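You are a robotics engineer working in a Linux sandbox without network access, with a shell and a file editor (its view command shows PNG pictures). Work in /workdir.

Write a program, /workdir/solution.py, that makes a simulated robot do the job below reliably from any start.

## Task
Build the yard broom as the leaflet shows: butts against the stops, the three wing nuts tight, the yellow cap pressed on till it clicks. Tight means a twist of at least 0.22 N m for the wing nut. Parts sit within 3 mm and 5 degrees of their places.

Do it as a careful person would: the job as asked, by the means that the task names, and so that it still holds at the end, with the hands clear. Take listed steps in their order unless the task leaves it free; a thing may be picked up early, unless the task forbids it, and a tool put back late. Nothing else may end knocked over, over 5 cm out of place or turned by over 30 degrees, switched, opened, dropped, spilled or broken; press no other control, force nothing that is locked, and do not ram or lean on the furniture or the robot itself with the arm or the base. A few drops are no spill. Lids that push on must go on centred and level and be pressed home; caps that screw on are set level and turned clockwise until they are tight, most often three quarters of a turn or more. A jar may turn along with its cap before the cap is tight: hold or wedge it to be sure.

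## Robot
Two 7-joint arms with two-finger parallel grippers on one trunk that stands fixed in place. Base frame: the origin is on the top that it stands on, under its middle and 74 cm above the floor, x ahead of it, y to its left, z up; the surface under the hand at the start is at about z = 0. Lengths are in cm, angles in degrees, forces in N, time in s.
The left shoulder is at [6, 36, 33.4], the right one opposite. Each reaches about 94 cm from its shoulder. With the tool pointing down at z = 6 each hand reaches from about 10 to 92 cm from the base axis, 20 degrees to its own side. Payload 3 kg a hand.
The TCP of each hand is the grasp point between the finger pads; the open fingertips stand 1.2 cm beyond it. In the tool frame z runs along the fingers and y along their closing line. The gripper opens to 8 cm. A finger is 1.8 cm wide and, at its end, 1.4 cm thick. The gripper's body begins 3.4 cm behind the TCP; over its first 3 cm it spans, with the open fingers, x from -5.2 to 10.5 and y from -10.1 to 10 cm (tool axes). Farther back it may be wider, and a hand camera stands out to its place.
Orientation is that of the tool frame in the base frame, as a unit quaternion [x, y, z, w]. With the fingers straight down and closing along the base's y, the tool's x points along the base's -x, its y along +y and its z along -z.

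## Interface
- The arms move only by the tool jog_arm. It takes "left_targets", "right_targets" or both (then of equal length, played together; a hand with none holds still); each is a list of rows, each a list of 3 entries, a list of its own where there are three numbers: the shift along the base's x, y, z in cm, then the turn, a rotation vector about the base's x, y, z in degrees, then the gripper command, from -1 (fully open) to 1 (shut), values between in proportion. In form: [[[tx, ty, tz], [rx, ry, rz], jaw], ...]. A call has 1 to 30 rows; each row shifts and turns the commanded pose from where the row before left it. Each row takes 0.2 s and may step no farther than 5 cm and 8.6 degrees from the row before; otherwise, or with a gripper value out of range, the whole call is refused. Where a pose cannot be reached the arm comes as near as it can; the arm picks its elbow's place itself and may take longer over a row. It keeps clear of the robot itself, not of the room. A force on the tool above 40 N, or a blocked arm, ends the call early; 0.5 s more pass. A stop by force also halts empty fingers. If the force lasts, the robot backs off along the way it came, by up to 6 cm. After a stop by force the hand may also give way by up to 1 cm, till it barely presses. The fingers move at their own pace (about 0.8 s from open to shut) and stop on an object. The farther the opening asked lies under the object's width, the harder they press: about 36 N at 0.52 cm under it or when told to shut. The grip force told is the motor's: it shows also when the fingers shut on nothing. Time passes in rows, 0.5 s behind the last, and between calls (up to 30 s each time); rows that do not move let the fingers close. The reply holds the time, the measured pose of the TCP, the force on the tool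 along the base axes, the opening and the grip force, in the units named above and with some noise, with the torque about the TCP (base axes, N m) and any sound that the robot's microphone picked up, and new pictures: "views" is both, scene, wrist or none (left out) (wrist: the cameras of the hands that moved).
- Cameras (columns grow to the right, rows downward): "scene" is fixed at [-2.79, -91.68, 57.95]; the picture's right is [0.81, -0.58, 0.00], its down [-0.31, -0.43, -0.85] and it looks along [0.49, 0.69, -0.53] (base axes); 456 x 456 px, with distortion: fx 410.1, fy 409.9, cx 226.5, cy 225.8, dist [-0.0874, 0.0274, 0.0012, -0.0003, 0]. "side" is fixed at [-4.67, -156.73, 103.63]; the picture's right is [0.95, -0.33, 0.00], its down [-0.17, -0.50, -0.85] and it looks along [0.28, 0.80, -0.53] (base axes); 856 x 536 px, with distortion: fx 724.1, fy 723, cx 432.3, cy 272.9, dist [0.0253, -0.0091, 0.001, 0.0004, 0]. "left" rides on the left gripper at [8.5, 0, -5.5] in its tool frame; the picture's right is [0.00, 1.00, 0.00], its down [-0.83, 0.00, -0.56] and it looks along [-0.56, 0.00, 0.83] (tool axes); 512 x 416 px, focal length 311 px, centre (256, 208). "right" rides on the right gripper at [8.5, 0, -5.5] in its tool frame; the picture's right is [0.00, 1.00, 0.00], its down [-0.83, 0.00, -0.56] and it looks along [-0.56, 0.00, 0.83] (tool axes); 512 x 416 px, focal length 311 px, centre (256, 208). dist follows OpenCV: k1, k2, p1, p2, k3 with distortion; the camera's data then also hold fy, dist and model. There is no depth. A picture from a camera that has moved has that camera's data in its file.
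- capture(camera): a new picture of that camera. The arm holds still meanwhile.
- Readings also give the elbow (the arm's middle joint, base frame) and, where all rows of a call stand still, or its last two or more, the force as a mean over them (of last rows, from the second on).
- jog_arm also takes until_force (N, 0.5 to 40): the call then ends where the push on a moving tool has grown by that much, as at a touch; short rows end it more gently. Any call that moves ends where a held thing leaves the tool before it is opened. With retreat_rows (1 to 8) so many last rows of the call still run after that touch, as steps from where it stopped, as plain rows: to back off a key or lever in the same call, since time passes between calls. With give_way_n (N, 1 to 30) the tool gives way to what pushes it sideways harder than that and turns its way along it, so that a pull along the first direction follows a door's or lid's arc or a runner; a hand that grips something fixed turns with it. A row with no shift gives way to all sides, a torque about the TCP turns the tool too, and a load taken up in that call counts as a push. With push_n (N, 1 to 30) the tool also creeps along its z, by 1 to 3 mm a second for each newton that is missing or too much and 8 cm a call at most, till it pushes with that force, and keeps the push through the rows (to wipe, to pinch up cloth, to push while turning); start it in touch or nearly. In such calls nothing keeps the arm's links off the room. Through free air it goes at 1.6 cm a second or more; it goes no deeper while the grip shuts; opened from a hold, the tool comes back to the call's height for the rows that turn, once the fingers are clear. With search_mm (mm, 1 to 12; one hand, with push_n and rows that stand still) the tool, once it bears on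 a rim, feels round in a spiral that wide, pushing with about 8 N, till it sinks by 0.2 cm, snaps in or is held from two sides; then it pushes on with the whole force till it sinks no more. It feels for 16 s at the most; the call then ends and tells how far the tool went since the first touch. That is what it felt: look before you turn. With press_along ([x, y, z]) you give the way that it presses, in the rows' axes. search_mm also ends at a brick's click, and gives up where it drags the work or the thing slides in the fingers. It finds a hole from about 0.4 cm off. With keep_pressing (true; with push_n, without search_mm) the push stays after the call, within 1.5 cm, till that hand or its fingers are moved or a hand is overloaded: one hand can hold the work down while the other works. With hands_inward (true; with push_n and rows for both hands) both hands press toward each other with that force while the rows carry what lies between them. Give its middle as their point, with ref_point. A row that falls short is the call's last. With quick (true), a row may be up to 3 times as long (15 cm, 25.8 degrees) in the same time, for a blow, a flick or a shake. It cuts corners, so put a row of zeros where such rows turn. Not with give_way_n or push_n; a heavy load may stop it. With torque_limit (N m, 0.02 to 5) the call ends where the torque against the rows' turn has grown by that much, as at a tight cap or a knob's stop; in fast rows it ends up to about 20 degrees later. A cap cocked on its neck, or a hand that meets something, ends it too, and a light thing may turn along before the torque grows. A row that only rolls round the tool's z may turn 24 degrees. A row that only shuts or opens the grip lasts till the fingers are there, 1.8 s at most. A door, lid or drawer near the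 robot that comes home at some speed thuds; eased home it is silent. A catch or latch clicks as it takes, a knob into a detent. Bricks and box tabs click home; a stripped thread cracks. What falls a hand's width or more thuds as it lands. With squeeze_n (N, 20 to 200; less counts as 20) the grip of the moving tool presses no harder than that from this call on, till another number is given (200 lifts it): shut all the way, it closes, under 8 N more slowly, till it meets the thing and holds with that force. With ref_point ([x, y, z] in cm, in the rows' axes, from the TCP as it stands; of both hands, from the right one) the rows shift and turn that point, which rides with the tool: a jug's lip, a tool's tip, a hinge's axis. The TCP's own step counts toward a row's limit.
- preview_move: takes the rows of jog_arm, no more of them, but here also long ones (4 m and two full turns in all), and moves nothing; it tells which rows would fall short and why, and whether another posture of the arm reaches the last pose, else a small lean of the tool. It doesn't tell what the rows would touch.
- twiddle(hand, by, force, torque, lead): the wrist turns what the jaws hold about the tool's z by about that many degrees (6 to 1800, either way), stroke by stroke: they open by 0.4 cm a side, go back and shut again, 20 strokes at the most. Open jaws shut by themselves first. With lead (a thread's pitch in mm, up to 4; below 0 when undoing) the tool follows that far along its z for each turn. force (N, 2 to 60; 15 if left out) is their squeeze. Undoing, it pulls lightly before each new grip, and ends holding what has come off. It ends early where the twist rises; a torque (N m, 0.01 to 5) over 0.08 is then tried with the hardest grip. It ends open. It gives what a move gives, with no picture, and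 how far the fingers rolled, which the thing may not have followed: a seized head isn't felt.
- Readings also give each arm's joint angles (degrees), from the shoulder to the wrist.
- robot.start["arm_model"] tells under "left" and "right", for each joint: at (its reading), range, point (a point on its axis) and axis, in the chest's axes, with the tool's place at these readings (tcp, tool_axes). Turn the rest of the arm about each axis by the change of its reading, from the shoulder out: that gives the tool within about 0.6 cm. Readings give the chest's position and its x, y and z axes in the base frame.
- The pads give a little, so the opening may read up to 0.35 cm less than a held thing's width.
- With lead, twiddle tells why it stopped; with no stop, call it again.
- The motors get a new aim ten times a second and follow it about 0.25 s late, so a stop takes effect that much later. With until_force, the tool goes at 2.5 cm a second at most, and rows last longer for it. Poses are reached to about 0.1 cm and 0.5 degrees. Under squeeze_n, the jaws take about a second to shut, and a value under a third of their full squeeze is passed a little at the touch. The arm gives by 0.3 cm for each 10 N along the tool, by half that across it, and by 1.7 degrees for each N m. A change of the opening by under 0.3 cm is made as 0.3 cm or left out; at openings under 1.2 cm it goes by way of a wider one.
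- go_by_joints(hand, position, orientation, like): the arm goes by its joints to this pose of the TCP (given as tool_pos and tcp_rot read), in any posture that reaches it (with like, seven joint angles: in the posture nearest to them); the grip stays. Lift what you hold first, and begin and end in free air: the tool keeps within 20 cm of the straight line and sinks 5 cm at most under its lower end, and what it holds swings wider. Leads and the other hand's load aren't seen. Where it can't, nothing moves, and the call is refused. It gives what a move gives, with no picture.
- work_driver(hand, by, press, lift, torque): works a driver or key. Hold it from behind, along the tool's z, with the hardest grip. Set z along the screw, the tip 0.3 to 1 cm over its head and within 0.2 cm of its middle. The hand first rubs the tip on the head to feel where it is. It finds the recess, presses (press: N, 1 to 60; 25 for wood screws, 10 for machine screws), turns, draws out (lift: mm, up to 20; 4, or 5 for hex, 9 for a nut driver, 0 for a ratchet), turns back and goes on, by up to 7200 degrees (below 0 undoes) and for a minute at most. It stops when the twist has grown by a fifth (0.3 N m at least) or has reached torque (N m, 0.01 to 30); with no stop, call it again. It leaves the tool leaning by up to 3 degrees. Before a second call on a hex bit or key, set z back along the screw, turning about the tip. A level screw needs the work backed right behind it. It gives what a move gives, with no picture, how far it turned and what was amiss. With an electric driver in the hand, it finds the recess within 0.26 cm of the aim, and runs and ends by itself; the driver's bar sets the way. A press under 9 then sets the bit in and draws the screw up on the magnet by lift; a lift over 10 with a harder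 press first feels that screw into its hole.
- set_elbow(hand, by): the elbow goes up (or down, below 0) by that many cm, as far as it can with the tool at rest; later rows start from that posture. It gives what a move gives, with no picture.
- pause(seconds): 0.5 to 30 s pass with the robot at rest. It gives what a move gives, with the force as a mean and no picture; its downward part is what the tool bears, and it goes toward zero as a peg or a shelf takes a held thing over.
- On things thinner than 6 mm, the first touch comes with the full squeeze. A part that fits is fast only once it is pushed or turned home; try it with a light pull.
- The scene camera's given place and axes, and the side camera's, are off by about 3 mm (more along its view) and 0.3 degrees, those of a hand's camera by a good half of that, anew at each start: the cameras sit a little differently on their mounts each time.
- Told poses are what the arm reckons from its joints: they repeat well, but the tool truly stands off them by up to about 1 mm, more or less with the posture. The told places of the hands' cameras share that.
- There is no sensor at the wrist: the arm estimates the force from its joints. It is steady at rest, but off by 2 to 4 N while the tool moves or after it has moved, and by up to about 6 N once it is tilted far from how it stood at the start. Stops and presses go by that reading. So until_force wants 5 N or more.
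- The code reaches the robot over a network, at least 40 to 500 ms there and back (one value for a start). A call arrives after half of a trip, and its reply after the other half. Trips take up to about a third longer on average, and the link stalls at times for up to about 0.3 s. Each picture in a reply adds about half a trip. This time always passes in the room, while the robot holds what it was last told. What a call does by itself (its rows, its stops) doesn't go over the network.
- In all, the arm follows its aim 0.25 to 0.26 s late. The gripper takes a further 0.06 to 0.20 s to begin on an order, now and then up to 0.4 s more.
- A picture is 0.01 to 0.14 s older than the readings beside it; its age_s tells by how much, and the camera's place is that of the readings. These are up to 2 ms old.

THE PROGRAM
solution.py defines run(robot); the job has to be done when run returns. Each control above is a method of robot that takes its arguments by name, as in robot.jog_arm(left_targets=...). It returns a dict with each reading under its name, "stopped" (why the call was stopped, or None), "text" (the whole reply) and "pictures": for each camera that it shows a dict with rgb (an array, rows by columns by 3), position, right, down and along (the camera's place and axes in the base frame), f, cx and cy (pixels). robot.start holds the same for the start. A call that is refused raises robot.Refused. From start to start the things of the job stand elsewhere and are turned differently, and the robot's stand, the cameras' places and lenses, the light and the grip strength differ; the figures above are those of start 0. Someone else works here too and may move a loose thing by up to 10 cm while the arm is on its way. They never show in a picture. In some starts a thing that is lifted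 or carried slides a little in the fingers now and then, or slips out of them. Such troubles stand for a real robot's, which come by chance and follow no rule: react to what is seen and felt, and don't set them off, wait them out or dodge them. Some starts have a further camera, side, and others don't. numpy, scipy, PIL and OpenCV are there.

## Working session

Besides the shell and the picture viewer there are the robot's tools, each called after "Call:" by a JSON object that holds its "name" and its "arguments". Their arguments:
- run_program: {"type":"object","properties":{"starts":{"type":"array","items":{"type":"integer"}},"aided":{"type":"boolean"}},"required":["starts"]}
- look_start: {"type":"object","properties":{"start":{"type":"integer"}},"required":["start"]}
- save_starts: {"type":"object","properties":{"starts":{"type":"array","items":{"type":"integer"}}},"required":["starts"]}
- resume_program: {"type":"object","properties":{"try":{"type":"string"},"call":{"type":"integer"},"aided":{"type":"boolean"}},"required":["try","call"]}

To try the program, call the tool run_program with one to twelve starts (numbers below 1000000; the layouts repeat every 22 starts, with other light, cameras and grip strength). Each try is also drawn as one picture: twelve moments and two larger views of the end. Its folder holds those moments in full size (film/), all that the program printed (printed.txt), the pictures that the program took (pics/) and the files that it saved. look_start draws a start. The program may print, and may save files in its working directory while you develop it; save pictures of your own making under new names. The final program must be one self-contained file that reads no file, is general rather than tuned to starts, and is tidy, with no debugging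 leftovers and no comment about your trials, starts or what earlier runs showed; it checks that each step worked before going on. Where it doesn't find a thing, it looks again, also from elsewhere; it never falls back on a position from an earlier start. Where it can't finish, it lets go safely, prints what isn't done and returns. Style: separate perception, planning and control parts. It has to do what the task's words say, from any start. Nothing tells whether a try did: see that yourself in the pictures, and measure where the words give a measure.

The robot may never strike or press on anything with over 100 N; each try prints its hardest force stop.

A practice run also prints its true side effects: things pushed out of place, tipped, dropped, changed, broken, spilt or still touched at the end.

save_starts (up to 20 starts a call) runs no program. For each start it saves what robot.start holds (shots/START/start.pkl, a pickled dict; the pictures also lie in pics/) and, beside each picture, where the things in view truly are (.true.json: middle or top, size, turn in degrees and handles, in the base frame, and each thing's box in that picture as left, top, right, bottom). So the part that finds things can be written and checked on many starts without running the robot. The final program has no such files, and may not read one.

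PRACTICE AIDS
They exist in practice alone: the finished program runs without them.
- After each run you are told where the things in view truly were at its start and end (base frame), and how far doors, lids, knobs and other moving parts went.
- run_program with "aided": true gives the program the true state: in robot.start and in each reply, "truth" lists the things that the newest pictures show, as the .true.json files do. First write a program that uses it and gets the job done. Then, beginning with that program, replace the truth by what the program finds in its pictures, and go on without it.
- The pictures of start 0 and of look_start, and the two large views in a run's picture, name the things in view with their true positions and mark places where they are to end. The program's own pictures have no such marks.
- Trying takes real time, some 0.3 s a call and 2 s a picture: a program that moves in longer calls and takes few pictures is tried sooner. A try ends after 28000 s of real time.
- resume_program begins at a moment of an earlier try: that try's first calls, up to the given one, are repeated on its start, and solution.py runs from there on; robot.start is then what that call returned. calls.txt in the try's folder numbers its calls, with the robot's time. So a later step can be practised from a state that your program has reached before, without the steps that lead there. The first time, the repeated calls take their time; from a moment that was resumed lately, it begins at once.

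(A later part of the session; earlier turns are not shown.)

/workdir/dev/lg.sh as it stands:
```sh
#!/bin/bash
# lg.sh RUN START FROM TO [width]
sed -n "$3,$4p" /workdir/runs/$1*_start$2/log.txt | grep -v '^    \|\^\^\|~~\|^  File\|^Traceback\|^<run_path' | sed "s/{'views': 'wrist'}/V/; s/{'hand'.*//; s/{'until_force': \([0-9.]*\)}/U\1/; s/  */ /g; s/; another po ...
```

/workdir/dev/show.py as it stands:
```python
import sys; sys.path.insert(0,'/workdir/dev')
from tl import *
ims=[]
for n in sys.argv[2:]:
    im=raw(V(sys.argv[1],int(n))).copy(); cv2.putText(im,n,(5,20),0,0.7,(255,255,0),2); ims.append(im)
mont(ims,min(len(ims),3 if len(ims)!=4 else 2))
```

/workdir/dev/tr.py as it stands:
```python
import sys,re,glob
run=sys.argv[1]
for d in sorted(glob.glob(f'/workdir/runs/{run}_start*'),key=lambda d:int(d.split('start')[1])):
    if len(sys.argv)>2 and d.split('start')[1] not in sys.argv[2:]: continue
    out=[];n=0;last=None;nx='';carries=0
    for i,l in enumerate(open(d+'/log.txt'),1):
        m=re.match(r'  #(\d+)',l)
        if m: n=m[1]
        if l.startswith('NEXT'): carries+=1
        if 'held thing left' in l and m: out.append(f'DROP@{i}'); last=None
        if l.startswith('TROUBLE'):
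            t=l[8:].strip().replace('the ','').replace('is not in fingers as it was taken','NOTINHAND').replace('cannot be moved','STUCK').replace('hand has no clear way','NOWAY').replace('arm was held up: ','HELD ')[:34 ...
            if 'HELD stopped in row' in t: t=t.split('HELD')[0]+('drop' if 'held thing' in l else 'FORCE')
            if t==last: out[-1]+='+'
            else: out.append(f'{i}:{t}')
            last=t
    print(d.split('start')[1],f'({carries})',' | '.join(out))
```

```bash
cd /workdir && for s in 25 27 33; do echo "== $s"; grep -n -A3 -E "NEXT (grip|cap)" runs/036_start$s/log.txt | cut -c1-200 | head -20;  grep -n -E "^ *[0-9.]* *(spigot|mouth|blocked|searched|pushed|left|end|TROUBLE)" runs/036_start$s/log.txt | cut -c1-330; done
```

```text
== 25
163:NEXT grip left aside [ 63.2   -2.03   9.   -30.    26.    -0.  ] [ 27.25  62.87   3.79  15.   -48.     0.  ] (18.89,60.63,1.31 y15.0 t16.0,28.7)
164-  #44 106.1 L10 [60.69 -0.3  15.32] [-30.2  26.3   0.1] F[-1.4  0.7  0.4] Mz-0.3 w5.0 e4   
165-  #45 107.6 L1 [60.69 -0.41 15.35] [-30.2  26.2   0.2] F[-0.7  0.8  0. ] Mz-0.3 w5.0 e4 {'views': 'wrist'}  
166-refit grip (63.20,-2.03,0.00 y0.0 t90.0,0.0) -> (62.96,-2.09,-0.00 y0.0 t90.0,0.0) 0.69 72
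--
196:NEXT cap right aside [ 35.06  22.52   1.55 175.43  -0.     0.  ] [ 60.76  11.48   1.63 145.43  -0.     0.  ] (61.83,10.74,1.48 y145.4 t0.0,0.0)
197-  #74 153.3 R13 [35.1  22.46  8.57] [175.4   0.2  -0.3] F[-1.3 -0.5  0.6] Mz0.0 w4.32 e-10   
198-  #75 154.9 go_by_joints R0 [35.16 22.5   8.6 ] [175.3   0.3  -0.6] F[-0.4 -0.7 -1.1] Mz0.01 w4.32 e-1 {'hand': 'right', 'position': [35.1, 22.46, 8.57], 'orientation': [0.999, -0.04, -0.002, -0.0
199-  #76 155.7 R1 [35.14 22.49  8.57] [175.3   0.2  -0.4] F[-0.3 -0.6 -1.1] Mz0.01 w4.32 e-1 {'views': 'wrist'}  
--
874:NEXT grip left IN [24.18 62.07  1.57 14.65 -0.    0.  ] [40.12 42.6   1.75 92.03 -0.    0.  ] (40.34,36.61,1.65 y92.0 t0.0,0.0)
875-  #626 970.7 R26 [ 26.45 -60.58  42.09] [-50.1  -0.1  -0. ] F[ 0.5  0.4 -0.6] Mz0.15 w5.8 e-13   {'stops so far': '1, the hardest at 40 N'}
876-  #627 972.4 go_by_joints R0 [ 26.43 -60.54  42.11] [-49.9   0.1   0. ] F[-0.8  0.1  0.3] Mz0.16 w5.8 e1 {'hand': 'right', 'position': [26.45, -60.58, 42.09], 'orientation': [0.423, 0.906, 0.0, -0
877-  #629 976.2 L15 [24.32 62.18  8.6 ] [14.7  0.1 -0.1] F[-1.   2.2  1.5] Mz-0.02 w4.61 e0   {'stops so far': '1, the hardest at 40 N'}
898:spigot (40.09,49.66,1.65 y91.6 t0.0,0.0) -> (40.13,49.51,1.60 y91.5 t-0.1,-0.0) 0.71 28
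904:spigot (40.13,49.51,1.60 y91.5 t-0.1,-0.0) -> (40.11,49.51,1.55 y91.6 t-0.2,0.0) 0.9 42
907:mouth (33.60,-0.02,0.01 y-0.1 t1.4,0.0)
910:pushed 10 -0.22912193714219597 [-0.2  1.2  2.2] [-1.5  0.1  0.5] ]
915:left -0.4688465111339326
917:pushed 18 -0.709401581351365 [-0.2 11.   0.7] [-1.5  0.1  0.5] 
918:left joints allow a turn about the tool's z of: [340.0, -90.0]
924:left -0.6983723433506555
926:pushed 26 -0.8473868886240865 [-1.5 16.6  2.2] [-1.5  0.1  0.5] llow a turn about the tool's z of: [350.0, -90.0]
932:left -0.9258457745319433
934:pushed 34 -0.966218415716348 [-1.7 17.2  0.5] [-1.5  0.1  0.5] 
935:left joints allow a turn about the tool's z of: [350.0, -90.0]
941:left -0.9767258446522433
957:spigot (40.11,49.51,1.55 y91.6 t-0.2,0.0) -> (40.01,49.32,1.55 y91.7 t-0.2,0.0) 0.88 42
959:end (19.99,0.05,0.14 y-0.4 t-0.1,-0.0)
962:TROUBLE the cap cannot be moved
1002:TROUBLE the cap cannot be moved
1041:TROUBLE the cap cannot be moved
1080:TROUBLE the cap cannot be moved
1119:TROUBLE the cap cannot be moved
1158:TROUBLE the cap cannot be moved
1197:TROUBLE the cap cannot be moved
1236:TROUBLE the cap cannot be moved
1275:TROUBLE the cap cannot be moved
1314:TROUBLE the cap cannot be moved
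== 27
153:NEXT grip left aside [ 43.6   24.55   9.   -15.   -55.    -0.  ] [66.64 51.1   2.54 15.   28.   -0.  ] (75.27,53.41,1.44 y-165.0 t7.0,-14.9)
154-  #36 82.8 L4 [49.7  25.92 11.46] [ -9.2 -40.9  -0.1] F[-0.6 -0.6 -1. ] Mz0.11 w5.0 e1   
155-  #37 84.0 L3 [49.02 22.98 12.88] [-14.2 -54.8   0.5] F[-1.3  1.1 -0.5] Mz0.01 w5.0 e1   
156-  #38 84.8 L1 [49.03 23.01 12.89] [-14.2 -54.8   0.5] F[-1.2  1.1 -0.5] Mz0.01 w5.0 e1 {'views': 'wrist'}  
--
211:NEXT cap left aside [  27.53    0.04    1.55 -216.39   -0.      0.  ] [  54.74    1.45    1.63 -216.39   -0.      0.  ] (55.79,0.68,1.48 y143.6 t0.0,0.0)
212-  #91 152.6 L4 [34.29 53.93  8.6 ] [-8.3 -0.1  0.3] F[ 0.6  0.5 -1.6] Mz-0.1 w4.29 e0   
213-  #92 154.1 L4 [34.92 46.58  8.58] [-39.   -0.1  -0.5] F[ 1.2 -1.1 -0.4] Mz-0.03 w4.29 e-0   
214-  #93 155.6 L4 [35.38 39.24  8.59] [-69.8   0.1   0.1] F[ 1.9  0.1 -0.1] Mz0.05 w4.29 e-2   
--
1118:NEXT grip left IN [  69.61   51.92    1.57 -164.69   -0.      0.  ] [39.56 35.94  1.75 79.61 -0.    0.  ] (38.47,30.03,1.65 y79.6 t0.0,0.0)
1119-  #834 1185.4 R24 [ 26.42 -60.4   42.05] [-49.7  -0.2  -0.2] F[-1.5 -1.2 -1.1] Mz-0.13 w5.78 e-20   
1120-  #835 1187.8 go_by_joints R0 [ 26.37 -60.39  42.04] [-49.7  -0.1  -0.3] F[-0.6 -1.1 -0.6] Mz0.0 w5.78 e3 {'hand': 'right', 'position': [26.42, -60.4, 42.05], 'orientation': [0.42, 0.907, -0.001,
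1121-  #837 1190.1 L4 [49.71 43.26  8.36] [-121.8    0.3    0.2] F[-0.3  0.  -1. ] Mz0.02 w4.59 e-1   
--
1218:NEXT cap left IN [  54.9     1.38    1.55 -215.9    -0.      0.  ] [40.79 42.16  1.8  79.17 -0.    0.  ] (40.55,40.89,1.65 y79.2 t0.0,0.0)
1219-  #901 1280.1 go_by_joints L0 [44.85 43.97  8.93] [ 39.2 -20.3   0.1] F[ 1.3 -1.1 -1.2] Mz0.01 w7.97 e1 {'hand': 'left', 'position': [44.85, 43.97, 8.93], 'orientation': [-0.33, 0.927, -0.058, -0
1220-  #902 1281.9 L4 [45.78 40.08  8.93] [ 15.8 -18.4   0.3] F[0.1 0.6 0.8] Mz0.05 w4.16 e1   
1221-  #903 1283.1 go_by_joints L0 [45.76 40.07  8.91] [ 16.  -18.4   0.3] F[ 1.5 -0.6  0.7] Mz0.04 w4.16 e0 {'hand': 'left', 'position': [45.78, 40.08, 8.93], 'orientation': [-0.135, 0.978, -0.019, -
--
279:TROUBLE the right hand has no clear way
1000:TROUBLE the handle is not where it was
1153:spigot (40.92,42.85,1.65 y79.2 t0.0,0.0) -> (40.85,43.06,1.47 y79.4 t-0.3,0.0) 0.9 40
1159:spigot (40.85,43.06,1.47 y79.4 t-0.3,0.0) -> (40.85,43.05,1.58 y79.4 t-0.1,0.0) 0.88 42
1162:mouth (33.68,-0.02,0.03 y-0.1 t1.0,-0.1)
1165:pushed 10 -0.19011408249458128 [-0.7 -0.3 -0.1] [-1.6 -0.3  0.2] .0], [0.0, 1.0, 0.0], [0.0, 0.0, 1.0]]
1169:left -0.15291967359736702
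1171:pushed 18 -0.5335667852958323 [ 2.7 13.8 -0.5] [-1.6 -0.3  0.2] 
1173:left joints allow a turn about the tool's z of: [340.0, -90.0]
1178:left -0.5640809358130099
1180:pushed 26 -0.7758363290855144 [ 4.3 21.4  1.2] [-1.6 -0.3  0.2] _elbow: [17.9, -19.59, 58.99]
1181:left joints allow a turn about the tool's z of: [340.0, -90.0]
1186:left -0.7761567887715444
1188:pushed 34 -0.8393257034467752 [ 5.6 26.1  0.2] [-1.6 -0.3  0.2] _elbow: [17.9, -19.59, 58.99]
1189:left joints allow a turn about the tool's z of: [340.0, -90.0]
1194:left -0.8486742253971329
1213:spigot (40.85,43.05,1.58 y79.4 t-0.1,0.0) -> (40.64,42.94,1.57 y79.7 t-0.1,0.0) 0.57 42
1215:end (20.17,0.04,0.12 y0.0 t-0.0,-0.0)
1262:spigot (40.73,42.77,1.65 y79.4 t0.0,0.0) -> (40.62,42.78,1.64 y79.6 t-0.0,0.0) 0.55 42
1268:spigot (40.62,42.78,1.64 y79.6 t-0.0,0.0) -> (40.82,43.97,1.61 y79.7 t-0.1,0.0) 0.38 42
1271:mouth (33.60,0.03,0.01 y-0.0 t0.0,-0.3)
1274:pushed 10 0.24710853522913112 [ 0.4  0.  -0.4] [-1.  -0.8 -0.2] .0], [0.0, 1.0, 0.0], [0.0, 0.0, 1.0]]
1278:TROUBLE the cap is not in the fingers as it was taken
1296:TROUBLE the left arm was held up: stopped in row 4 (right hand): the force on the tool passed its limit at 46 N (the readings are from after the stop); the commanded pose is now the measured one
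1315:TROUBLE the left arm was held up: stopped in row 4 (right hand): the force on the tool passed its limit at 51 N (the readings are from after the stop); the commanded pose is now the measured one
1334:TROUBLE the left arm was held up: stopped in row 4 (right hand): the force on the tool passed its limit at 49 N (the readings are from after the stop); the commanded pose is now the measured one
1362:TROUBLE the left arm was held up: stopped in row 3 (left hand): the force on the tool passed its limit at 53 N (the readings are from after the stop); the commanded pose is now the measured one
1419:TROUBLE the cover is not where it was
1500:spigot (45.18,31.64,1.65 y52.1 t0.0,0.0) -> (45.05,31.78,1.61 y52.4 t-0.1,0.0) 0.52 42
1506:spigot (45.05,31.78,1.61 y52.4 t-0.1,0.0) -> (45.70,32.62,1.59 y52.4 t-0.1,0.0) 0.36 33
1509:TROUBLE the cap is not in the fingers as it was taken
1574:spigot (45.16,31.61,1.65 y52.1 t0.0,0.0) -> (45.05,31.77,1.64 y52.4 t-0.0,0.0) 0.57 42
1582:spigot (45.05,31.77,1.64 y52.4 t-0.0,0.0) -> (45.83,32.68,1.62 y52.3 t-0.0,-0.0) 0.38 29
1585:TROUBLE the cap is not in the fingers as it was taken
1650:spigot (45.13,31.63,1.65 y52.1 t0.0,0.0) -> (45.10,31.81,1.65 y52.4 t-0.0,0.0) 0.52 42
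1656:spigot (45.10,31.81,1.65 y52.4 t-0.0,0.0) -> (45.82,32.76,1.61 y52.4 t-0.1,0.0) 0.34 35
1659:TROUBLE the cap is not in the fingers as it was taken
1724:spigot (45.19,31.69,1.65 y52.1 t0.0,0.0) -> (45.12,31.85,1.64 y52.4 t-0.0,0.0) 0.52 42
1733:spigot (45.12,31.85,1.64 y52.4 t-0.0,0.0) -> (45.94,32.81,1.60 y52.3 t-0.1,-0.0) 0.43 42
1736:mouth (32.37,-0.01,0.05 y0.4 t-0.0,0.1)
1739:pushed 10 -0.8632217071340484 [ 4.8  2.9 -1.6] [-0.3 -1.8  0.1] eft joints allow a turn about the tool's z of: [320.0, -110.0]
1745:TROUBLE the cap is not in the fingers as it was taken
== 33
160:NEXT grip right aside [ 15.86 -10.47   9.    75.   -55.     0.  ] [39.1  26.64  2.54 75.   28.   -0.  ] (41.41,35.27,1.44 y-105.0 t7.0,73.5)
161-  #44 102.8 R12 [17.37 -4.83 13.03] [ 75.4 -55.1   0.2] F[-2.5 -0.6  1.6] Mz0.31 w5.0 e-7   
162-  #45 104.6 go_by_joints R0 [17.37 -4.78 13.05] [ 75.5 -55.1   0.3] F[-1.5 -0.3  1.1] Mz0.32 w5.0 e-0 {'hand': 'right', 'position': [17.37, -4.83, 13.03], 'orientation': [-0.542, 0.702, -0.282, -0
163-  #46 105.5 R1 [17.39 -4.8  13.03] [ 75.4 -55.1   0.2] F[-1.8 -0.2  1.4] Mz0.36 w5.0 e-0 {'views': 'wrist'}  
--
1137:NEXT grip right IN [ 39.63  29.74   1.57 255.3   -0.     0.  ] [ 40.27 -26.33   1.75 -67.6   -0.     0.  ] (37.98,-20.78,1.65 y-67.6 t0.0,0.0)
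1138-  #803 1205.8 go_by_joints L0 [31.45 -5.27 12.04] [-89.5   0.2   0.4] F[ 1.9 -0.3  0. ] Mz-0.02 w5.76 e0 {'hand': 'left', 'position': [31.5, -5.26, 12.06], 'orientation': [0.704, 0.71, 0.001, 0.0
1139-  #804 1207.3 L4 [33.41  7.26 12.07] [-70.4   0.4   0.3] F[ 2.4 -0.4 -0.5] Mz-0.01 w5.76 e0   {'hardest press of base, trunk or arm so far': '64 N', 'stops so far': 2}
1140-  #805 1208.7 L4 [35.89 23.98 12.09] [-44.7  -0.3  -0.2] F[ 1.   0.3 -0.2] Mz0.0 w5.76 e2   {'hardest press of base, trunk or arm so far': '64 N', 'stops so far': 2}
--
1252:NEXT cap right IN [ 47.1  -20.84   1.55 118.78  -0.     0.  ] [ 42.4  -32.35   1.8  -68.21  -0.     0.  ] (41.92,-31.15,1.65 y-68.2 t0.0,0.0)
1253-  #880 1322.8 R21 [ 47.13 -20.64   8.55] [118.7   0.    0.2] F[1.7 0.  1. ] Mz0.07 w4.18 e-3   {'hardest press of base, trunk or arm so far': '64 N', 'stops so far': 2}
1254-  #881 1323.6 R1 [ 47.13 -20.64   8.56] [118.6  -0.1  -0.1] F[1.7 0.  1. ] Mz0.08 w4.18 e-3 {'views': 'wrist'}  {'hardest press of base, trunk or arm so far': '64 N', 'stops so far': 2}
1255-refit cap (47.72,-21.98,1.40 y118.8 t0.0,0.0) -> (47.74,-21.89,1.40 y118.5 t0.0,0.0) 0.86 44
188:TROUBLE the handle is not where it was
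216:TROUBLE the left arm was held up: stopped in row 4 (left hand): the arm was blocked; the commanded pose is now the measured one
255:TROUBLE the left arm was held up: stopped in row 4 (left hand): the arm was blocked; the commanded pose is now the measured one
502:TROUBLE the bundle is not in the fingers as it was taken
1170:spigot (42.66,-33.00,1.65 y-68.2 t0.0,0.0) -> (43.28,-33.02,1.46 y-67.2 t-0.3,0.0) 0.93 40
1178:spigot (43.28,-33.02,1.46 y-67.2 t-0.3,0.0) -> (43.28,-33.02,1.49 y-67.2 t-0.3,0.0) 0.81 42
1181:mouth (33.64,0.02,0.14 y-0.0 t0.7,-0.3)
1185:spigot (43.28,-33.02,1.49 y-67.2 t-0.3,0.0) -> (43.27,-32.99,1.54 y-67.2 t-0.2,0.0) 0.81 42
1188:mouth (33.57,-0.02,0.11 y0.0 t0.6,0.2)
1192:spigot (43.27,-32.99,1.54 y-67.2 t-0.2,0.0) -> (43.27,-33.01,1.51 y-67.2 t-0.2,0.0) 0.9 42
1195:mouth (33.60,0.01,0.11 y0.1 t0.8,0.3)
1198:pushed 10 -0.15250289247022053 [2.7 0.1 1.3] [ 0.7  0.5 -0.6] k or arm so far: 64 N
1203:left 0.07206673073935477
1205:pushed 18 -0.1270983313707994 [0.3 0.4 2. ] [ 0.7  0.5 -0.6] nk or arm so far: 64 N
1210:left -0.0067311745418088265
1212:pushed 26 -0.015185889731792912 [2.6 0.4 1. ] [ 0.7  0.5 -0.6] nk or arm so far: 64 N
1217:left 0.17143570856189072
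1219:pushed 34 0.15090125018018696 [ 16.8 -26.5   1.3] [ 0.7  0.5 -0.6] bout the tool's z of: [90.0, -340.0]
1226:left 0.01213017636186109
1247:spigot (43.27,-33.01,1.51 y-67.2 t-0.2,0.0) -> (43.13,-32.75,1.47 y-67.3 t-0.3,0.0) 0.9 42
1249:end (19.99,-0.06,0.13 y0.1 t0.3,-0.0)
1277:spigot (42.59,-32.73,1.65 y-68.1 t0.0,0.0) -> (43.13,-32.58,1.64 y-67.1 t-0.0,0.0) 0.69 42
1283:spigot (43.13,-32.58,1.64 y-67.1 t-0.0,0.0) -> (43.49,-33.51,1.64 y-67.1 t-0.0,0.0) 0.33 36
1286:mouth (33.47,-0.02,0.01 y-0.2 t0.4,-0.2)
1289:pushed 10 0.39740302718025333 [ 1.6 -1.9 -0.5] [ 1.5 -0.2  0.5] k or arm so far: 64 N
1294:TROUBLE the cap is not in the fingers as it was taken
1323:TROUBLE the right arm was held up: stopped in row 8 (right hand): the force on the tool passed its limit at 56 N (the readings are from after the stop); the commanded pose is now the measured one
1357:TROUBLE the cap cannot be moved
1396:TROUBLE the cap cannot be moved
1435:TROUBLE the cap cannot be moved
1474:TROUBLE the cap cannot be moved
1513:TROUBLE the cap cannot be moved
1552:TROUBLE the cap cannot be moved
1591:TROUBLE the cap cannot be moved
1630:TROUBLE the cap cannot be moved
```

```bash
cd /workdir && dev/lg.sh 036 27 1140 1300 220
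```

```text
 #855 1213.6 L1 [41.98 49.89 5.76] [79.9 0.1 -0.2] F[-0.2 0.7 -1.1] Mz-0.14 w2.86 e-5 
 #857 1219.8 R26 [33.19 -1.59 15.06] [146.1 -0.2 0.2] F[-1.2 -1.7 -0.8] Mz-0.12 w3.78 e-0 
 #858 1221.5 go_by_joints R0 [33.19 -1.63 15.05] [145.8 -0.1 0.1] F[-1.3 -1.7 -0.8] Mz-0.12 w3.78 e-0 
 #859 1222.9 R4 [33.95 5.53 11.82] [169.8 -0.2 0.2] F[-1.3 -1.5 0. ] Mz-0.11 w3.78 e-5 
 #860 1224.7 go_by_joints R0 [33.93 5.51 11.88] [169.8 -0. 0.3] F[-1. -2.3 -0.9] Mz-0.1 w3.78 e-0 
 #861 1225.5 R1 [33.92 5.51 11.86] [169.8 -0. 0.3] F[-1. -2.3 -0.9] Mz-0.1 w3.78 e-0 V 
refit cover (34.67,9.29,2.80 y79.6 t0.0,0.0) -> (34.52,9.36,2.65 y79.2 t-0.1,0.0) 0.82 101
 #862 1226.6 R2 [33.79 5.61 7.6 ] [169.2 -0.2 -0.2] F[-0.8 -1.1 -0.2] Mz0.05 w3.78 e-1 
 #863 1228.4 R6 [33.77 5.63 4.7 ] [169.3 -0.2 -0.1] F[-1.6 -0.5 0. ] Mz0.04 w3.78 e-1 U8.0 
 #864 1229.8 R1 [33.77 5.62 4.7 ] [169.3 -0.2 -0.1] F[-1.6 -0.3 0.2] Mz0.04 w1.97 e-1 
width 1.97 expected 2.0
 #865 1230.6 L1 [42.18 49.83 5.24] [79.3 -0.3 0.4] F[ 0.2 1.5 -1. ] Mz0.03 w2.86 e-5 
 #866 1231.4 L1 [42.16 49.85 5.25] [79.5 -0.3 0.4] F[ 0.3 1.5 -0.7] Mz0.02 w2.86 e-5 V 
spigot (40.92,42.85,1.65 y79.2 t0.0,0.0) -> (40.85,43.06,1.47 y79.4 t-0.3,0.0) 0.9 40
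 #867 1232.3 L1 [42.16 49.85 5.25] [79.5 -0.3 0.4] F[ 0.3 1.5 -0.8] Mz0.03 w2.86 e-5 V 
in hand grip [ 0.24 0.01 -0.23] [-0. -0.01 0.12] 0.92 39
 #868 1234.0 L5 [42. 49.77 1.95] [79.3 -0.4 -0.1] F[ 0.9 0. -0.1] Mz0.04 w2.86 e-6 
 #869 1235.3 L3 [42.01 49.8 1.62] [79.4 -0.4 -0.1] F[ 0.9 -0.5 0.9] Mz0.01 w2.86 e-6 U6.0 stopped in row 3 (left hand): the force on the tool changed by as much as was asked; the commanded pose now lies on the row's line
 #870 1236.2 L1 [42.01 49.79 1.62] [79.4 -0.4 -0.1] F[ 0.7 -0.5 1.3] Mz0.02 w2.86 e-6 V 
spigot (40.85,43.06,1.47 y79.4 t-0.3,0.0) -> (40.85,43.05,1.58 y79.4 t-0.1,0.0) 0.88 42
 #871 1237.1 L1 [42.01 49.79 1.62] [79.3 -0.4 -0.1] F[ 0.7 -0.5 1.2] Mz0.01 w2.86 e-6 V 
in hand grip [-0.03 -0.01 0.02] [-0. -1.28 -0.14] 0.82 38
mouth (33.68,-0.02,0.03 y-0.1 t1.0,-0.1)
 #872 1240.8 L15 [41.7 48.3 1.62] [79.4 -0.4 -0.1] F[ 0.9 -0.8 1.3] Mz-0.1 w2.86 e-5 U8.0 
 #873 1247.5 L30 [39.45 36.16 1.68] [79.4 -0.4 -0.1] F[-0.7 -0.3 -0.1] Mz-0.05 w2.86 e-4 U10 stopped in row 30 (left hand): the force on the tool changed by as much as was asked; the commanded pose now lies on the row's 
pushed 10 -0.19011408249458128 [-0.7 -0.3 -0.1] [-1.6 -0.3 0.2] .0], [0.0, 1.0, 0.0], [0.0, 0.0, 1.0]]
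stopped in row 30 (left hand): the force on the tool changed by as much as was asked; the commanded pose now lies on the row's line, as far along as the tool got
 #874 1248.3 L1 [39.45 36.18 1.68] [79.3 -0.4 -0.1] F[-0.6 -0.2 0.2] Mz-0.06 w2.86 e-4 V 
in hand grip [ 0.01 0.01 -0.04] [-0. 0.66 0.11] 0.67 39
left -0.15291967359736702
 #875 1249.4 L2 [39.36 35.81 1.7 ] [79.6 -0.1 -0.2] F[ 2.7 13.8 -0.5] Mz-0.29 w2.86 e-4 U18 
pushed 18 -0.5335667852958323 [ 2.7 13.8 -0.5] [-1.6 -0.3 0.2] 
right_elbow: [17.89, -19.51, 58.92]
left joints allow a turn about the tool's z of: [340.0, -90.0]
chest position: [-0.01, -0.01, 33.4]
chest axes: [[1.0, 0.0, 0.0], [0.0, 1.0, 0.0], [0.0, 0.0, 1.0]]
 #876 1250.2 L1 [39.36 35.8 1.7 ] [79.4 -0.1 -0.2] F[ 4.3 13.9 -1.4] Mz-0.04 w2.86 e-4 V 
in hand grip [-0. 0. 0.] [-0. -0.03 0.02] 0.72 39
left -0.5640809358130099
 #877 1251.1 L1 [39.33 35.59 1.69] [79.6 -0.3 -0.2] F[ 4.3 21.4 1.2] Mz-0.07 w2.86 e-4 U26 
pushed 26 -0.7758363290855144 [ 4.3 21.4 1.2] [-1.6 -0.3 0.2] _elbow: [17.9, -19.59, 58.99]
left joints allow a turn about the tool's z of: [340.0, -90.0]
chest position: [-0.01, -0.01, 33.4]
chest axes: [[1.0, 0.0, 0.0001], [0.0, 1.0, 0.0], [-0.0001, 0.0, 1.0]]
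 #878 1251.9 L1 [39.29 35.55 1.72] [79.7 -0.1 -0.3] F[ 4.7 22.8 -0.7] Mz-0.09 w2.86 e-4 V 
in hand grip [-0.02 0.01 -0. ] [-0. -0.34 0.16] 0.68 38
left -0.7761567887715444
 #879 1252.8 L1 [39.32 35.48 1.68] [79.6 -0. -0.4] F[ 5.6 26.1 0.2] Mz-0.09 w2.86 e-4 U34 
pushed 34 -0.8393257034467752 [ 5.6 26.1 0.2] [-1.6 -0.3 0.2] _elbow: [17.9, -19.59, 58.99]
left joints allow a turn about the tool's z of: [340.0, -90.0]
chest position: [-0.01, -0.01, 33.4]
chest axes: [[1.0, 0.0, 0.0001], [0.0, 1.0, 0.0], [-0.0001, 0.0, 1.0]]
 #880 1253.6 L1 [39.32 35.48 1.68] [79.6 -0. -0.4] F[ 5.5 25.9 0.1] Mz-0.02 w2.86 e-4 V 
in hand grip [-0.01 -0. 0. ] [ 0. 0.1 -0.01] 0.68 38
left -0.8486742253971329
 #881 1254.7 L1 [39.17 34.69 1.58] [79.1 -0. -0.4] F[ 1.4 -0.2 -0.9] Mz-0.08 w4.56 e-4 
 #882 1256.1 L4 [39.11 34.62 8.64] [79.1 0. -0.3] F[ 1.9 0.6 -1.9] Mz-0.03 w4.56 e0 
 #883 1256.9 L1 [39.12 34.66 8.65] [79.1 -0.1 -0.3] F[ 1.8 0.3 -1.9] Mz-0.04 w4.56 e0 V 
refit grip (38.48,30.08,1.65 y79.2 t0.0,0.0) -> (38.24,30.10,1.63 y79.4 t-0.2,0.0) 0.75 72
 #884 1257.8 L1 [39.12 34.66 8.64] [79.1 -0.1 -0.3] F[ 1.9 0.5 -1.8] Mz-0.04 w4.56 e0 
 #885 1258.9 L1 [39.12 34.66 8.64] [79.1 -0.1 -0.3] F[ 1.7 0.2 -1.8] Mz-0.03 w5.78 e0 
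 #886 1260.5 L4 [39.16 34.73 15.6 ] [79.3 -0. -0.4] F[ 1.5 -0.4 -0.6] Mz0.06 w5.78 e7 
 #887 1261.3 R1 [33.74 5.47 4.7 ] [169.4 -0.2 -0. ] F[-1.7 -0.1 -1.1] Mz0.01 w1.97 e-1 
 #888 1262.3 R1 [33.75 5.47 4.7 ] [169.3 -0.2 -0. ] F[-0.8 -1. -1.2] Mz0.09 w3.19 e-1 
 #889 1263.7 R4 [33.69 5.45 11.71] [169.3 -0.2 -0. ] F[-0.2 -1. -0.5] Mz-0.09 w3.19 e-1 
 #891 1269.6 R26 [ 27.22 -53.36 38.66] [-26.8 -0. 0.1] F[-1. -1.1 -1.3] Mz0.02 w3.19 e-8 
 #892 1271.0 R4 [ 26.6 -60.36 42.06] [-49.6 -0.1 -0.2] F[-1.2 -0.6 -0.5] Mz-0.06 w3.19 e-7 
 #894 1273.1 go_by_joints L0 [39.18 34.73 15.62] [79.1 0.1 -0.4] F[1.7 0.1 0. ] Mz0.0 w5.78 e-0 
 #895 1274.5 L4 [42. 39.35 12.22] [ 59.3 -10.7 -0.4] F[ 1.2 -0.9 1.3] Mz0.0 w7.97 e0 
 #896 1275.3 go_by_joints L0 [41.98 39.34 12.22] [ 59.4 -10.4 -0.4] F[ 1.2 -1. 1. ] Mz-0.03 w7.97 e0 
 #897 1276.7 L4 [44.9 43.96 8.93] [ 39.1 -20.3 0.1] F[ 0.7 -1.2 -0.1] Mz-0.06 w7.97 e-2 
 #898 1278.2 go_by_joints L0 [44.84 43.97 8.93] [ 39.2 -20.2 0.1] F[ 1.4 -1.1 -1.2] Mz0.01 w7.97 e1 
 #899 1279.0 L1 [44.85 43.97 8.93] [ 39.2 -20.3 0.1] F[ 1.4 -1.2 -1.3] Mz0.01 w7.97 e1 V 
spigot (40.85,43.05,1.58 y79.4 t-0.1,0.0) -> (40.64,42.94,1.57 y79.7 t-0.1,0.0) 0.57 42
refit grip (38.24,30.10,1.63 y79.4 t-0.2,0.0) -> (38.30,30.32,1.72 y79.7 t-0.1,0.0) 0.85 48
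end (20.17,0.04,0.12 y0.0 t-0.0,-0.0)
== checkpoint p20 at call 899
cpu 61
NEXT cap left IN [ 54.9 1.38 1.55 -215.9 -0. 0. ] [40.79 42.16 1.8 79.17 -0. 0. ] (40.55,40.89,1.65 y79.2 t0.0,0.0)
 #901 1280.1 go_by_joints L0 [44.85 43.97 8.93] [ 39.2 -20.3 0.1] F[ 1.3 -1.1 -1.2] Mz0.01 w7.97 e1 
 #902 1281.9 L4 [45.78 40.08 8.93] [ 15.8 -18.4 0.3] F[0.1 0.6 0.8] Mz0.05 w4.16 e1 
 #903 1283.1 go_by_joints L0 [45.76 40.07 8.91] [ 16. -18.4 0.3] F[ 1.5 -0.6 0.7] Mz0.04 w4.16 e0 
 #904 1284.5 L4 [47. 34.93 8.91] [-15.2 -15.9 0.2] F[-1.4 -0.4 0.7] Mz0.12 w4.16 e1 
 #905 1285.9 L4 [48.1 29.74 8.76] [-46.2 -13.6 -0.2] F[ 0.2 0. -0.7] Mz-0.01 w4.16 e2 
 #906 1287.3 go_by_joints L0 [48.13 29.73 8.75] [-45.9 -13.7 -0.2] F[-0.3 0.7 -0.6] Mz-0.02 w4.16 e-1 
 #907 1288.7 L4 [49.36 24.54 8.81] [-77. -10.9 -0.1] F[ 0.9 0.8 -0.4] Mz-0.14 w4.16 e0 
 #908 1290.1 L4 [50.5 19.47 8.68] [-107.8 -8.6 0.3] F[ 1.7 0. -1.1] Mz-0.09 w4.16 e1 
 #909 1291.6 L4 [51.77 14.2 8.64] [-138.3 -6.2 -0.1] F[0.4 0.5 0. ] Mz-0.06 w4.16 e3 
 #910 1292.8 go_by_joints L0 [51.76 14.2 8.63] [-138.3 -6.1 -0.1] F[ 0.9 0.4 -1.9] Mz0.0 w4.16 e-0 
 #911 1294.2 L4 [53.02 9.01 8.62] [-169.7 -3.9 0. ] F[ 0.7 -0.3 -1.2] Mz0.03 w4.16 e2 
 #912 1295.8 L4 [54.13 3.89 8.62] [159.6 -1.2 0.1] F[ 0.5 -0.2 0.2] Mz-0.04 w4.16 e4 
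 #913 1297.0 go_by_joints L0 [54.08 3.87 8.66] [159.7 -1. 0.4] F[ 1. -0.5 -0.9] Mz-0.07 w4.16 e-0 
 #914 1298.2 L3 [54.83 1.3 8.51] [143.9 -0.1 -0.1] F[0.7 0.8 0.1] Mz0.02 w4.16 e1 
 #915 1299.0 L1 [54.84 1.31 8.52] [144. -0.1 -0.1] F[0.5 0.9 0. ] Mz0.02 w4.16 e1 V 
refit cap (55.95,0.62,1.40 y144.1 t0.0,0.0) -> (55.94,0.65,1.40 y144.2 t0.0,0.0) 0.82 44
 #916 1300.1 L2 [54.8 1.3 4.55] [144.1 -0.1 -0.1] F[ 0.4 0.3 -0.1] Mz-0.05 w4.16 e1 
 #917 1301.9 L6 [54.73 1.32 1.52] [144. -0.1 -0.1] F[ 1.3 -0.1 1.2] Mz0.07 w4.16 e1 U8.0 
 #918 1303.4 L1 [54.72 1.32 1.53] [144. -0.1 -0.1] F[1.4 0. 1.6] Mz0.07 w2.67 e1 
width 2.67 expected 2.8
 #919 1304.8 L4 [54.68 1.35 8.51] [144. -0.1 -0.1] F[ 0.9 0.1 -1. ] Mz-0.11 w2.67 e1 
 #921 1306.5 L4 [53.6 4.82 8.31] [168.1 -0.2 -0.3] F[ 1.3 -1.1 -1.8] Mz-0.01 w2.67 e-0 
 #922 1308.1 L4 [52.09 9.76 7.97] [-160.2 -0.2 -0.1] F[ 0.9 -0.4 -1.3] Mz0.02 w2.67 e-2 
 #923 1309.5 L4 [50.61 14.42 7.69] [-127.9 0.4 0.1] F[ 1.3 -1.2 0.1] Mz-0.15 w2.67 e-3 
 #924 1310.8 go_by_joints L0 [50.61 14.36 7.7 ] [-128. 0.4 0.1] F[ 1.1 -0.3 -0.6] Mz-0.1 w2.67 e-0 
 #925 1312.2 L4 [49.09 19.29 7.33] [-95.9 -0.2 0.1] F[ 0.3 -1.3 -0.6] Mz-0.11 w2.67 e-1 
 #926 1313.6 L4 [47.66 23.9 7.08] [-64.2 0.1 -0.4] F[ 1.1 -1.3 -0.2] Mz-0.08 w2.67 e-2 
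 #927 1314.9 go_by_joints L0 [47.64 23.88 7.11] [-64.3 0.1 -0.4] F[ 0.9 -0.9 -0.8] Mz-0.04 w2.67 e0 
 #928 1316.4 L4 [46.19 28.68 6.76] [-32.3 -0.3 0.2] F[ 0.7 -0.5 -0.6] Mz0.0 w2.67 e-1 
 #929 1318.0 L4 [44.67 33.56 6.46] [-0.2 0.1 0. ] F[ 1.8 -0.9 0.3] Mz-0.05 w2.67 e-2 
 #930 1319.5 L4 [43.16 38.2 6.07] [31.9 -0.4 -0.2] F[ 1.4 -1.3 0.8] Mz-0.01 w2.67 e-3 
 #931 1321.0 L4 [41.7 42.94 5.84] [63.5 0.3 -0. ] F[ 0.4 0.3 -0.1] Mz-0.11 w2.67 e-4 
 #932 1322.2 L3 [40.95 45.32 5.74] [79.7 -0.4 0. ] F[ 1.1 -0.4 -1. ] Mz-0.18 w2.67 e-4 
 #934 1328.4 R26 [32.99 -1.36 15.16] [145.7 0. -0.1] F[-0.8 -1.9 -0.7] Mz-0.09 w3.78 e0 
 #935 1329.8 R4 [33.84 5.63 11.71] [169.2 0.1 0.2] F[-1.9 -0.9 -1.3] Mz-0.05 w3.78 e-0 
 #936 1330.6 R1 [33.83 5.61 11.72] [169.1 0.1 0.1] F[-1.8 -0.8 -1.4] Mz-0.05 w3.78 e-1 V 
refit cover (34.52,9.36,2.80 y79.2 t0.0,0.0) -> (34.48,9.25,2.63 y79.4 t-0.1,0.0) 0.8 102
 #937 1331.7 R2 [33.76 5.45 7.69] [169.1 0.1 0.1] F[ 0. -0.5 -0.8] Mz-0.08 w3.78 e-1 
 #938 1333.7 R7 [33.75 5.44 4.68] [169.1 0.1 0.1] F[-1.4 -1.7 -0.9] Mz-0.07 w3.78 e-1 U8.0 
 #939 1334.9 R1 [33.75 5.44 4.69] [169.6 0.1 0.1] F[-1. -0.8 -0.2] Mz-0.16 w1.97 e-1 
width 1.97 expected 2.0
 #940 1335.7 L1 [41.1 45.2 5.25] [79.7 0.1 -0.1] F[ 0.1 -0.4 -0.1] Mz-0.15 w2.67 e-5 
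 #941 1336.5 L1 [41.14 45.17 5.24] [79.6 0.1 -0.1] F[ 0.3 -0.5 0.1] Mz-0.09 w2.67 e-5 V 
spigot (40.73,42.77,1.65 y79.4 t0.0,0.0) -> (40.62,42.78,1.64 y79.6 t-0.0,0.0) 0.55 42
 #942 1337.4 L1 [41.14 45.17 5.24] [79.6 0.1 -0.1] F[ 0.3 -0.3 0. ] Mz-0.09 w2.67 e-5 V 
in hand cap [-0.04 0. 0.02] [-0. 0.43 -0.01] 1.0 17
 #943 1339.1 L5 [40.78 44.6 2.43] [79.7 0.5 -0.3] F[ 0.7 -0.1 0.1] Mz-0.03 w2.67 e-5 
 #944 1340.3 L3 [40.84 44.6 1.79] [79.7 0.6 -0.4] F[1.1 0.3 0.5] Mz0.06 w2.67 e-5 U6.0 
 #945 1341.1 L1 [40.83 44.58 1.8 ] [79.6 0.5 -0.3] F[1. 0.4 0.5] Mz0.06 w2.67 e-5 V 
spigot (40.62,42.78,1.64 y79.6 t-0.0,0.0) -> (40.82,43.97,1.61 y79.7 t-0.1,0.0) 0.38 42
 #946 1342.0 L1 [40.83 44.58 1.79] [79.6 0.5 -0.3] F[1.1 0.2 0.5] Mz0.06 w2.67 e-5 V 
in hand cap [-0.01 0.01 0.01] [-0. 0.07 0.01] 0.35 17
mouth (33.60,0.03,0.01 y-0.0 t0.0,-0.3)
 #947 1345.7 L15 [40.54 43.07 1.75] [79.6 0.5 -0.3] F[1.2 0.5 0.3] Mz-0.02 w2.67 e-5 U8.0 
 #948 1348.9 L21 [40.37 42.27 1.79] [79.6 0.5 -0.3] F[ 0.4 0. -0.4] Mz0.01 w2.67 e-5 U10 stopped in row 13 (left hand): the force on the tool changed by as much as was asked; the commanded pose now lies on the row's line
pushed 10 0.24710853522913112 [ 0.4 0. -0.4] [-1. -0.8 -0.2] .0], [0.0, 1.0, 0.0], [0.0, 0.0, 1.0]]
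stopped in row 13 (left hand): the force on the tool changed by as much as was asked; the commanded pose now lies on the row's line, as far along as the tool got
 #949 1349.7 L1 [40.37 42.27 1.78] [79.6 0.5 -0.3] F[ 0.3 -0.3 -0.2] Mz-0.01 w2.67 e-5 V 
in hand cap [-0.01 -0.01 0. ] [0. 0.04 0.01] 0.24 17
TROUBLE the cap is not in the fingers as it was taken
 #950 1350.6 L1 [40.37 42.28 1.78] [79.6 0.5 -0.3] F[ 0.3 -0.3 -0.4] Mz0.0 w2.67 e-5 
 #951 1352.1 L4 [40.1 42.55 6.55] [80. 0.7 -0. ] F[ 0.3 1.7 -4.4] Mz-0.12 w2.67 e-4 stopped in row 4 (right hand): the force on the tool passed its limit at 46 N (the readings are from after the stop); the commanded pose
TROUBLE the left arm was held up: stopped in row 4 (right hand): the force on the tool passed its limit at 46 N (the readings are from after the stop); the commanded pose is now the measured one
```

```bash
cd /workdir && python3 dev/show.py 036_start27 870 880 899 941 945 949
```

```text
(no output)
```

View /workdir/tmp/m.png

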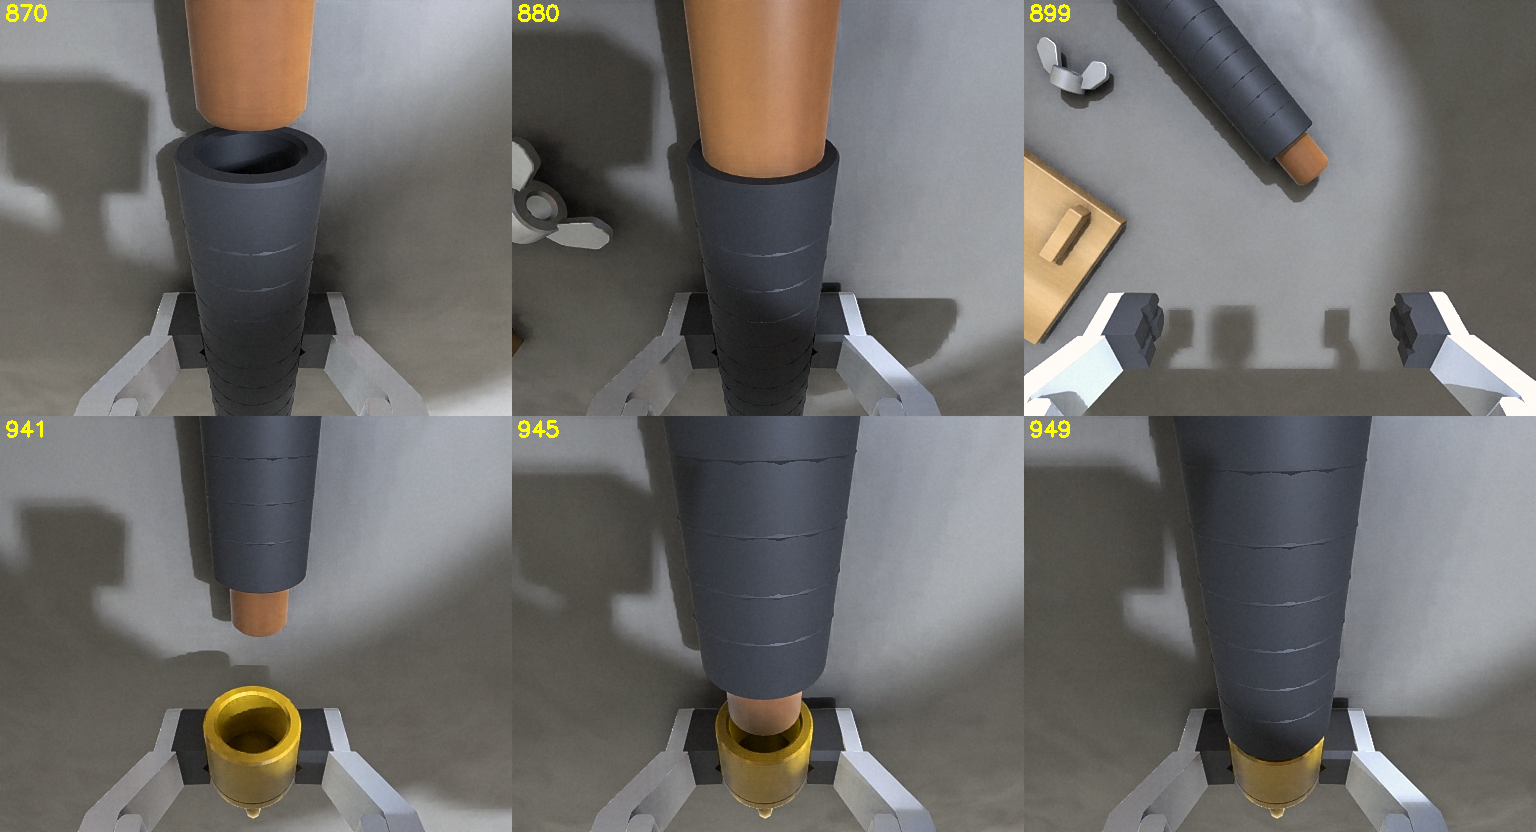

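```bash
cd /workdir && python3 dev/tr.py 036 | cut -c1-700; echo; for s in 22 23 24 25 26 27 28 29 30 31 32 33; do grep -n "held thing left" runs/036_start$s/log.txt | grep "#" | while IFS=: read n rest; do echo "$s line $n: $(head -$n runs/036_start$s/log.txt | grep NEXT | tail -1 | cut -c1-28) | $(echo $rest | cut -c1-70) $(echo $rest | grep -o 'in row [0-9]*')"; done; done
```

```text
22 (14) 190:wing nut is not where it was | 470:right NOWAY+ | 620:left NOWAY | 650:bundle STUCK++++++
23 (28) 475:right NOWAY+ | 934:fingers met something over handle++ | 1072:grip STUCK+++++++++
24 (26) 200:grip is not where it was | DROP@490 | 491:left drop | 806:handle is not where it was+ | DROP@975 | 976:left drop | 1140:washer is not where it was | 1401:washer STUCK+++++++++
25 (25) 962:cap STUCK+++++++++
26 (40) 731:fingers missed wing nut | 772:fingers met something over wing nu+++++++ | 1164:fingers missed handle | DROP@1281 | 1282:left drop | 1445:cap NOTINHAND++++ | 1740:left FORCE+++ | 1837:cap STUCK
27 (30) 279:right NOWAY | 1000:handle is not where it was | 1278:cap NOTINHAND | 1296:left FORCE+++ | 1419:cover is not where it was | 1509:cap NOTINHAND+++
28 (14) 340:left NOWAY | 433:a bundle does not lie in its groov | 469:bundle NOTINHAND | 560:bundle is not where it was | 593:left FORCE++ | 810:bundle STUCK+++++++++
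29 (13) 266:right NOWAY | DROP@286 | 287:right drop | 322:right NOWAY | DROP@417 | 418:left drop | 487:fingers missed bundle | 541:bundle STUCK++++
30 (21) 209:fingers met something over wing nu | DROP@569 | 570:left drop | DROP@714 | 715:left drop | 883:a washer is not to be found++++++++
31 (21) 779:washer does not lie on its stud | 957:a washer is not to be found+ | 1192:washer STUCK+++++++
32 (28) DROP@222 | 223:left drop | DROP@318 | 319:right drop | 612:bundle is not where it was | 692:bundle NOTINHAND | 723:bundle is not where it was | 768:bundle NOTINHAND | 799:bundle is not where it was | DROP@844 | 845:right drop | 936:a bundle does not lie in its groov | 1062:bundle STUCK+++++++++
33 (24) 188:handle is not where it was | 216:left FORCE+ | 502:bundle NOTINHAND | 1294:cap NOTINHAND | 1323:right FORCE | 1357:cap STUCK+++++++

24 line 490: NEXT bundle left IN [ 26.59  | #324 473.2 L4 [ 30.69 -11.81 8.9 ] [-93.2 2.8 0.3] F[ 0.7 -1.5 0.1] Mz in row 4
in row 4
24 line 975: NEXT washer left IN [  49.96 | #685 958.9 L3 [30.84 2.65 6.9 ] [-85.7 -0.2 -0.2] F[-1. -0.3 0.3] Mz-0 in row 3
in row 3
26 line 1281: NEXT grip left IN [  67.62   | #829 1532.7 L26 [50.91 58.42 6.83] [-4.4 0.1 -0.2] F[ 2. -0.1 -0.4] Mz in row 20
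in row 20
29 line 286: NEXT bundle right IN [ 59.96 | #142 246.1 R4 [ 59.91 -32.49 15.81] [-84.9 1. 0.3] F[-0.9 0.3 -1.1] Mz in row 4
in row 4
29 line 417: NEXT bundle left aside [ 36. | #229 451.8 L4 [ 36.31 -29.33 8.7 ] [-89.7 1.4 0.2] F[-0.6 0. -4.1] Mz0 in row 4
in row 4
30 line 569: NEXT handle left IN [ 29.96  | #370 735.8 L18 [34.94 48.38 8.49] [31.5 0.1 0.2] F[ 0.3 -0.1 -0.9] Mz- in row 10
in row 10
30 line 714: NEXT washer left IN [51.4  4 | #465 931.9 L18 [47.33 13.13 10.63] [-101.8 -0.1 -0.1] F[-1.4 0.5 -1.4] in row 15
in row 15
32 line 222: NEXT bundle left aside [ 31. | #74 126.0 L4 [ 31.58 -29.78 8.54] [-89.7 1.3 -0.2] F[-0.8 -0.4 1. ] Mz in row 4
in row 4
32 line 318: NEXT bundle right aside [ 50 | #147 218.4 R4 [ 50.79 -27.05 8.82] [89.6 -1.1 0.3] F[-0.7 0.9 -2.5] Mz in row 4
in row 4
32 line 844: NEXT bundle right IN [ 33.81 | #522 721.2 R4 [33.67 35.63 8.84] [148.4 1. -0.3] F[-0.5 -0.2 0.3] Mz0. in row 4
in row 4
```

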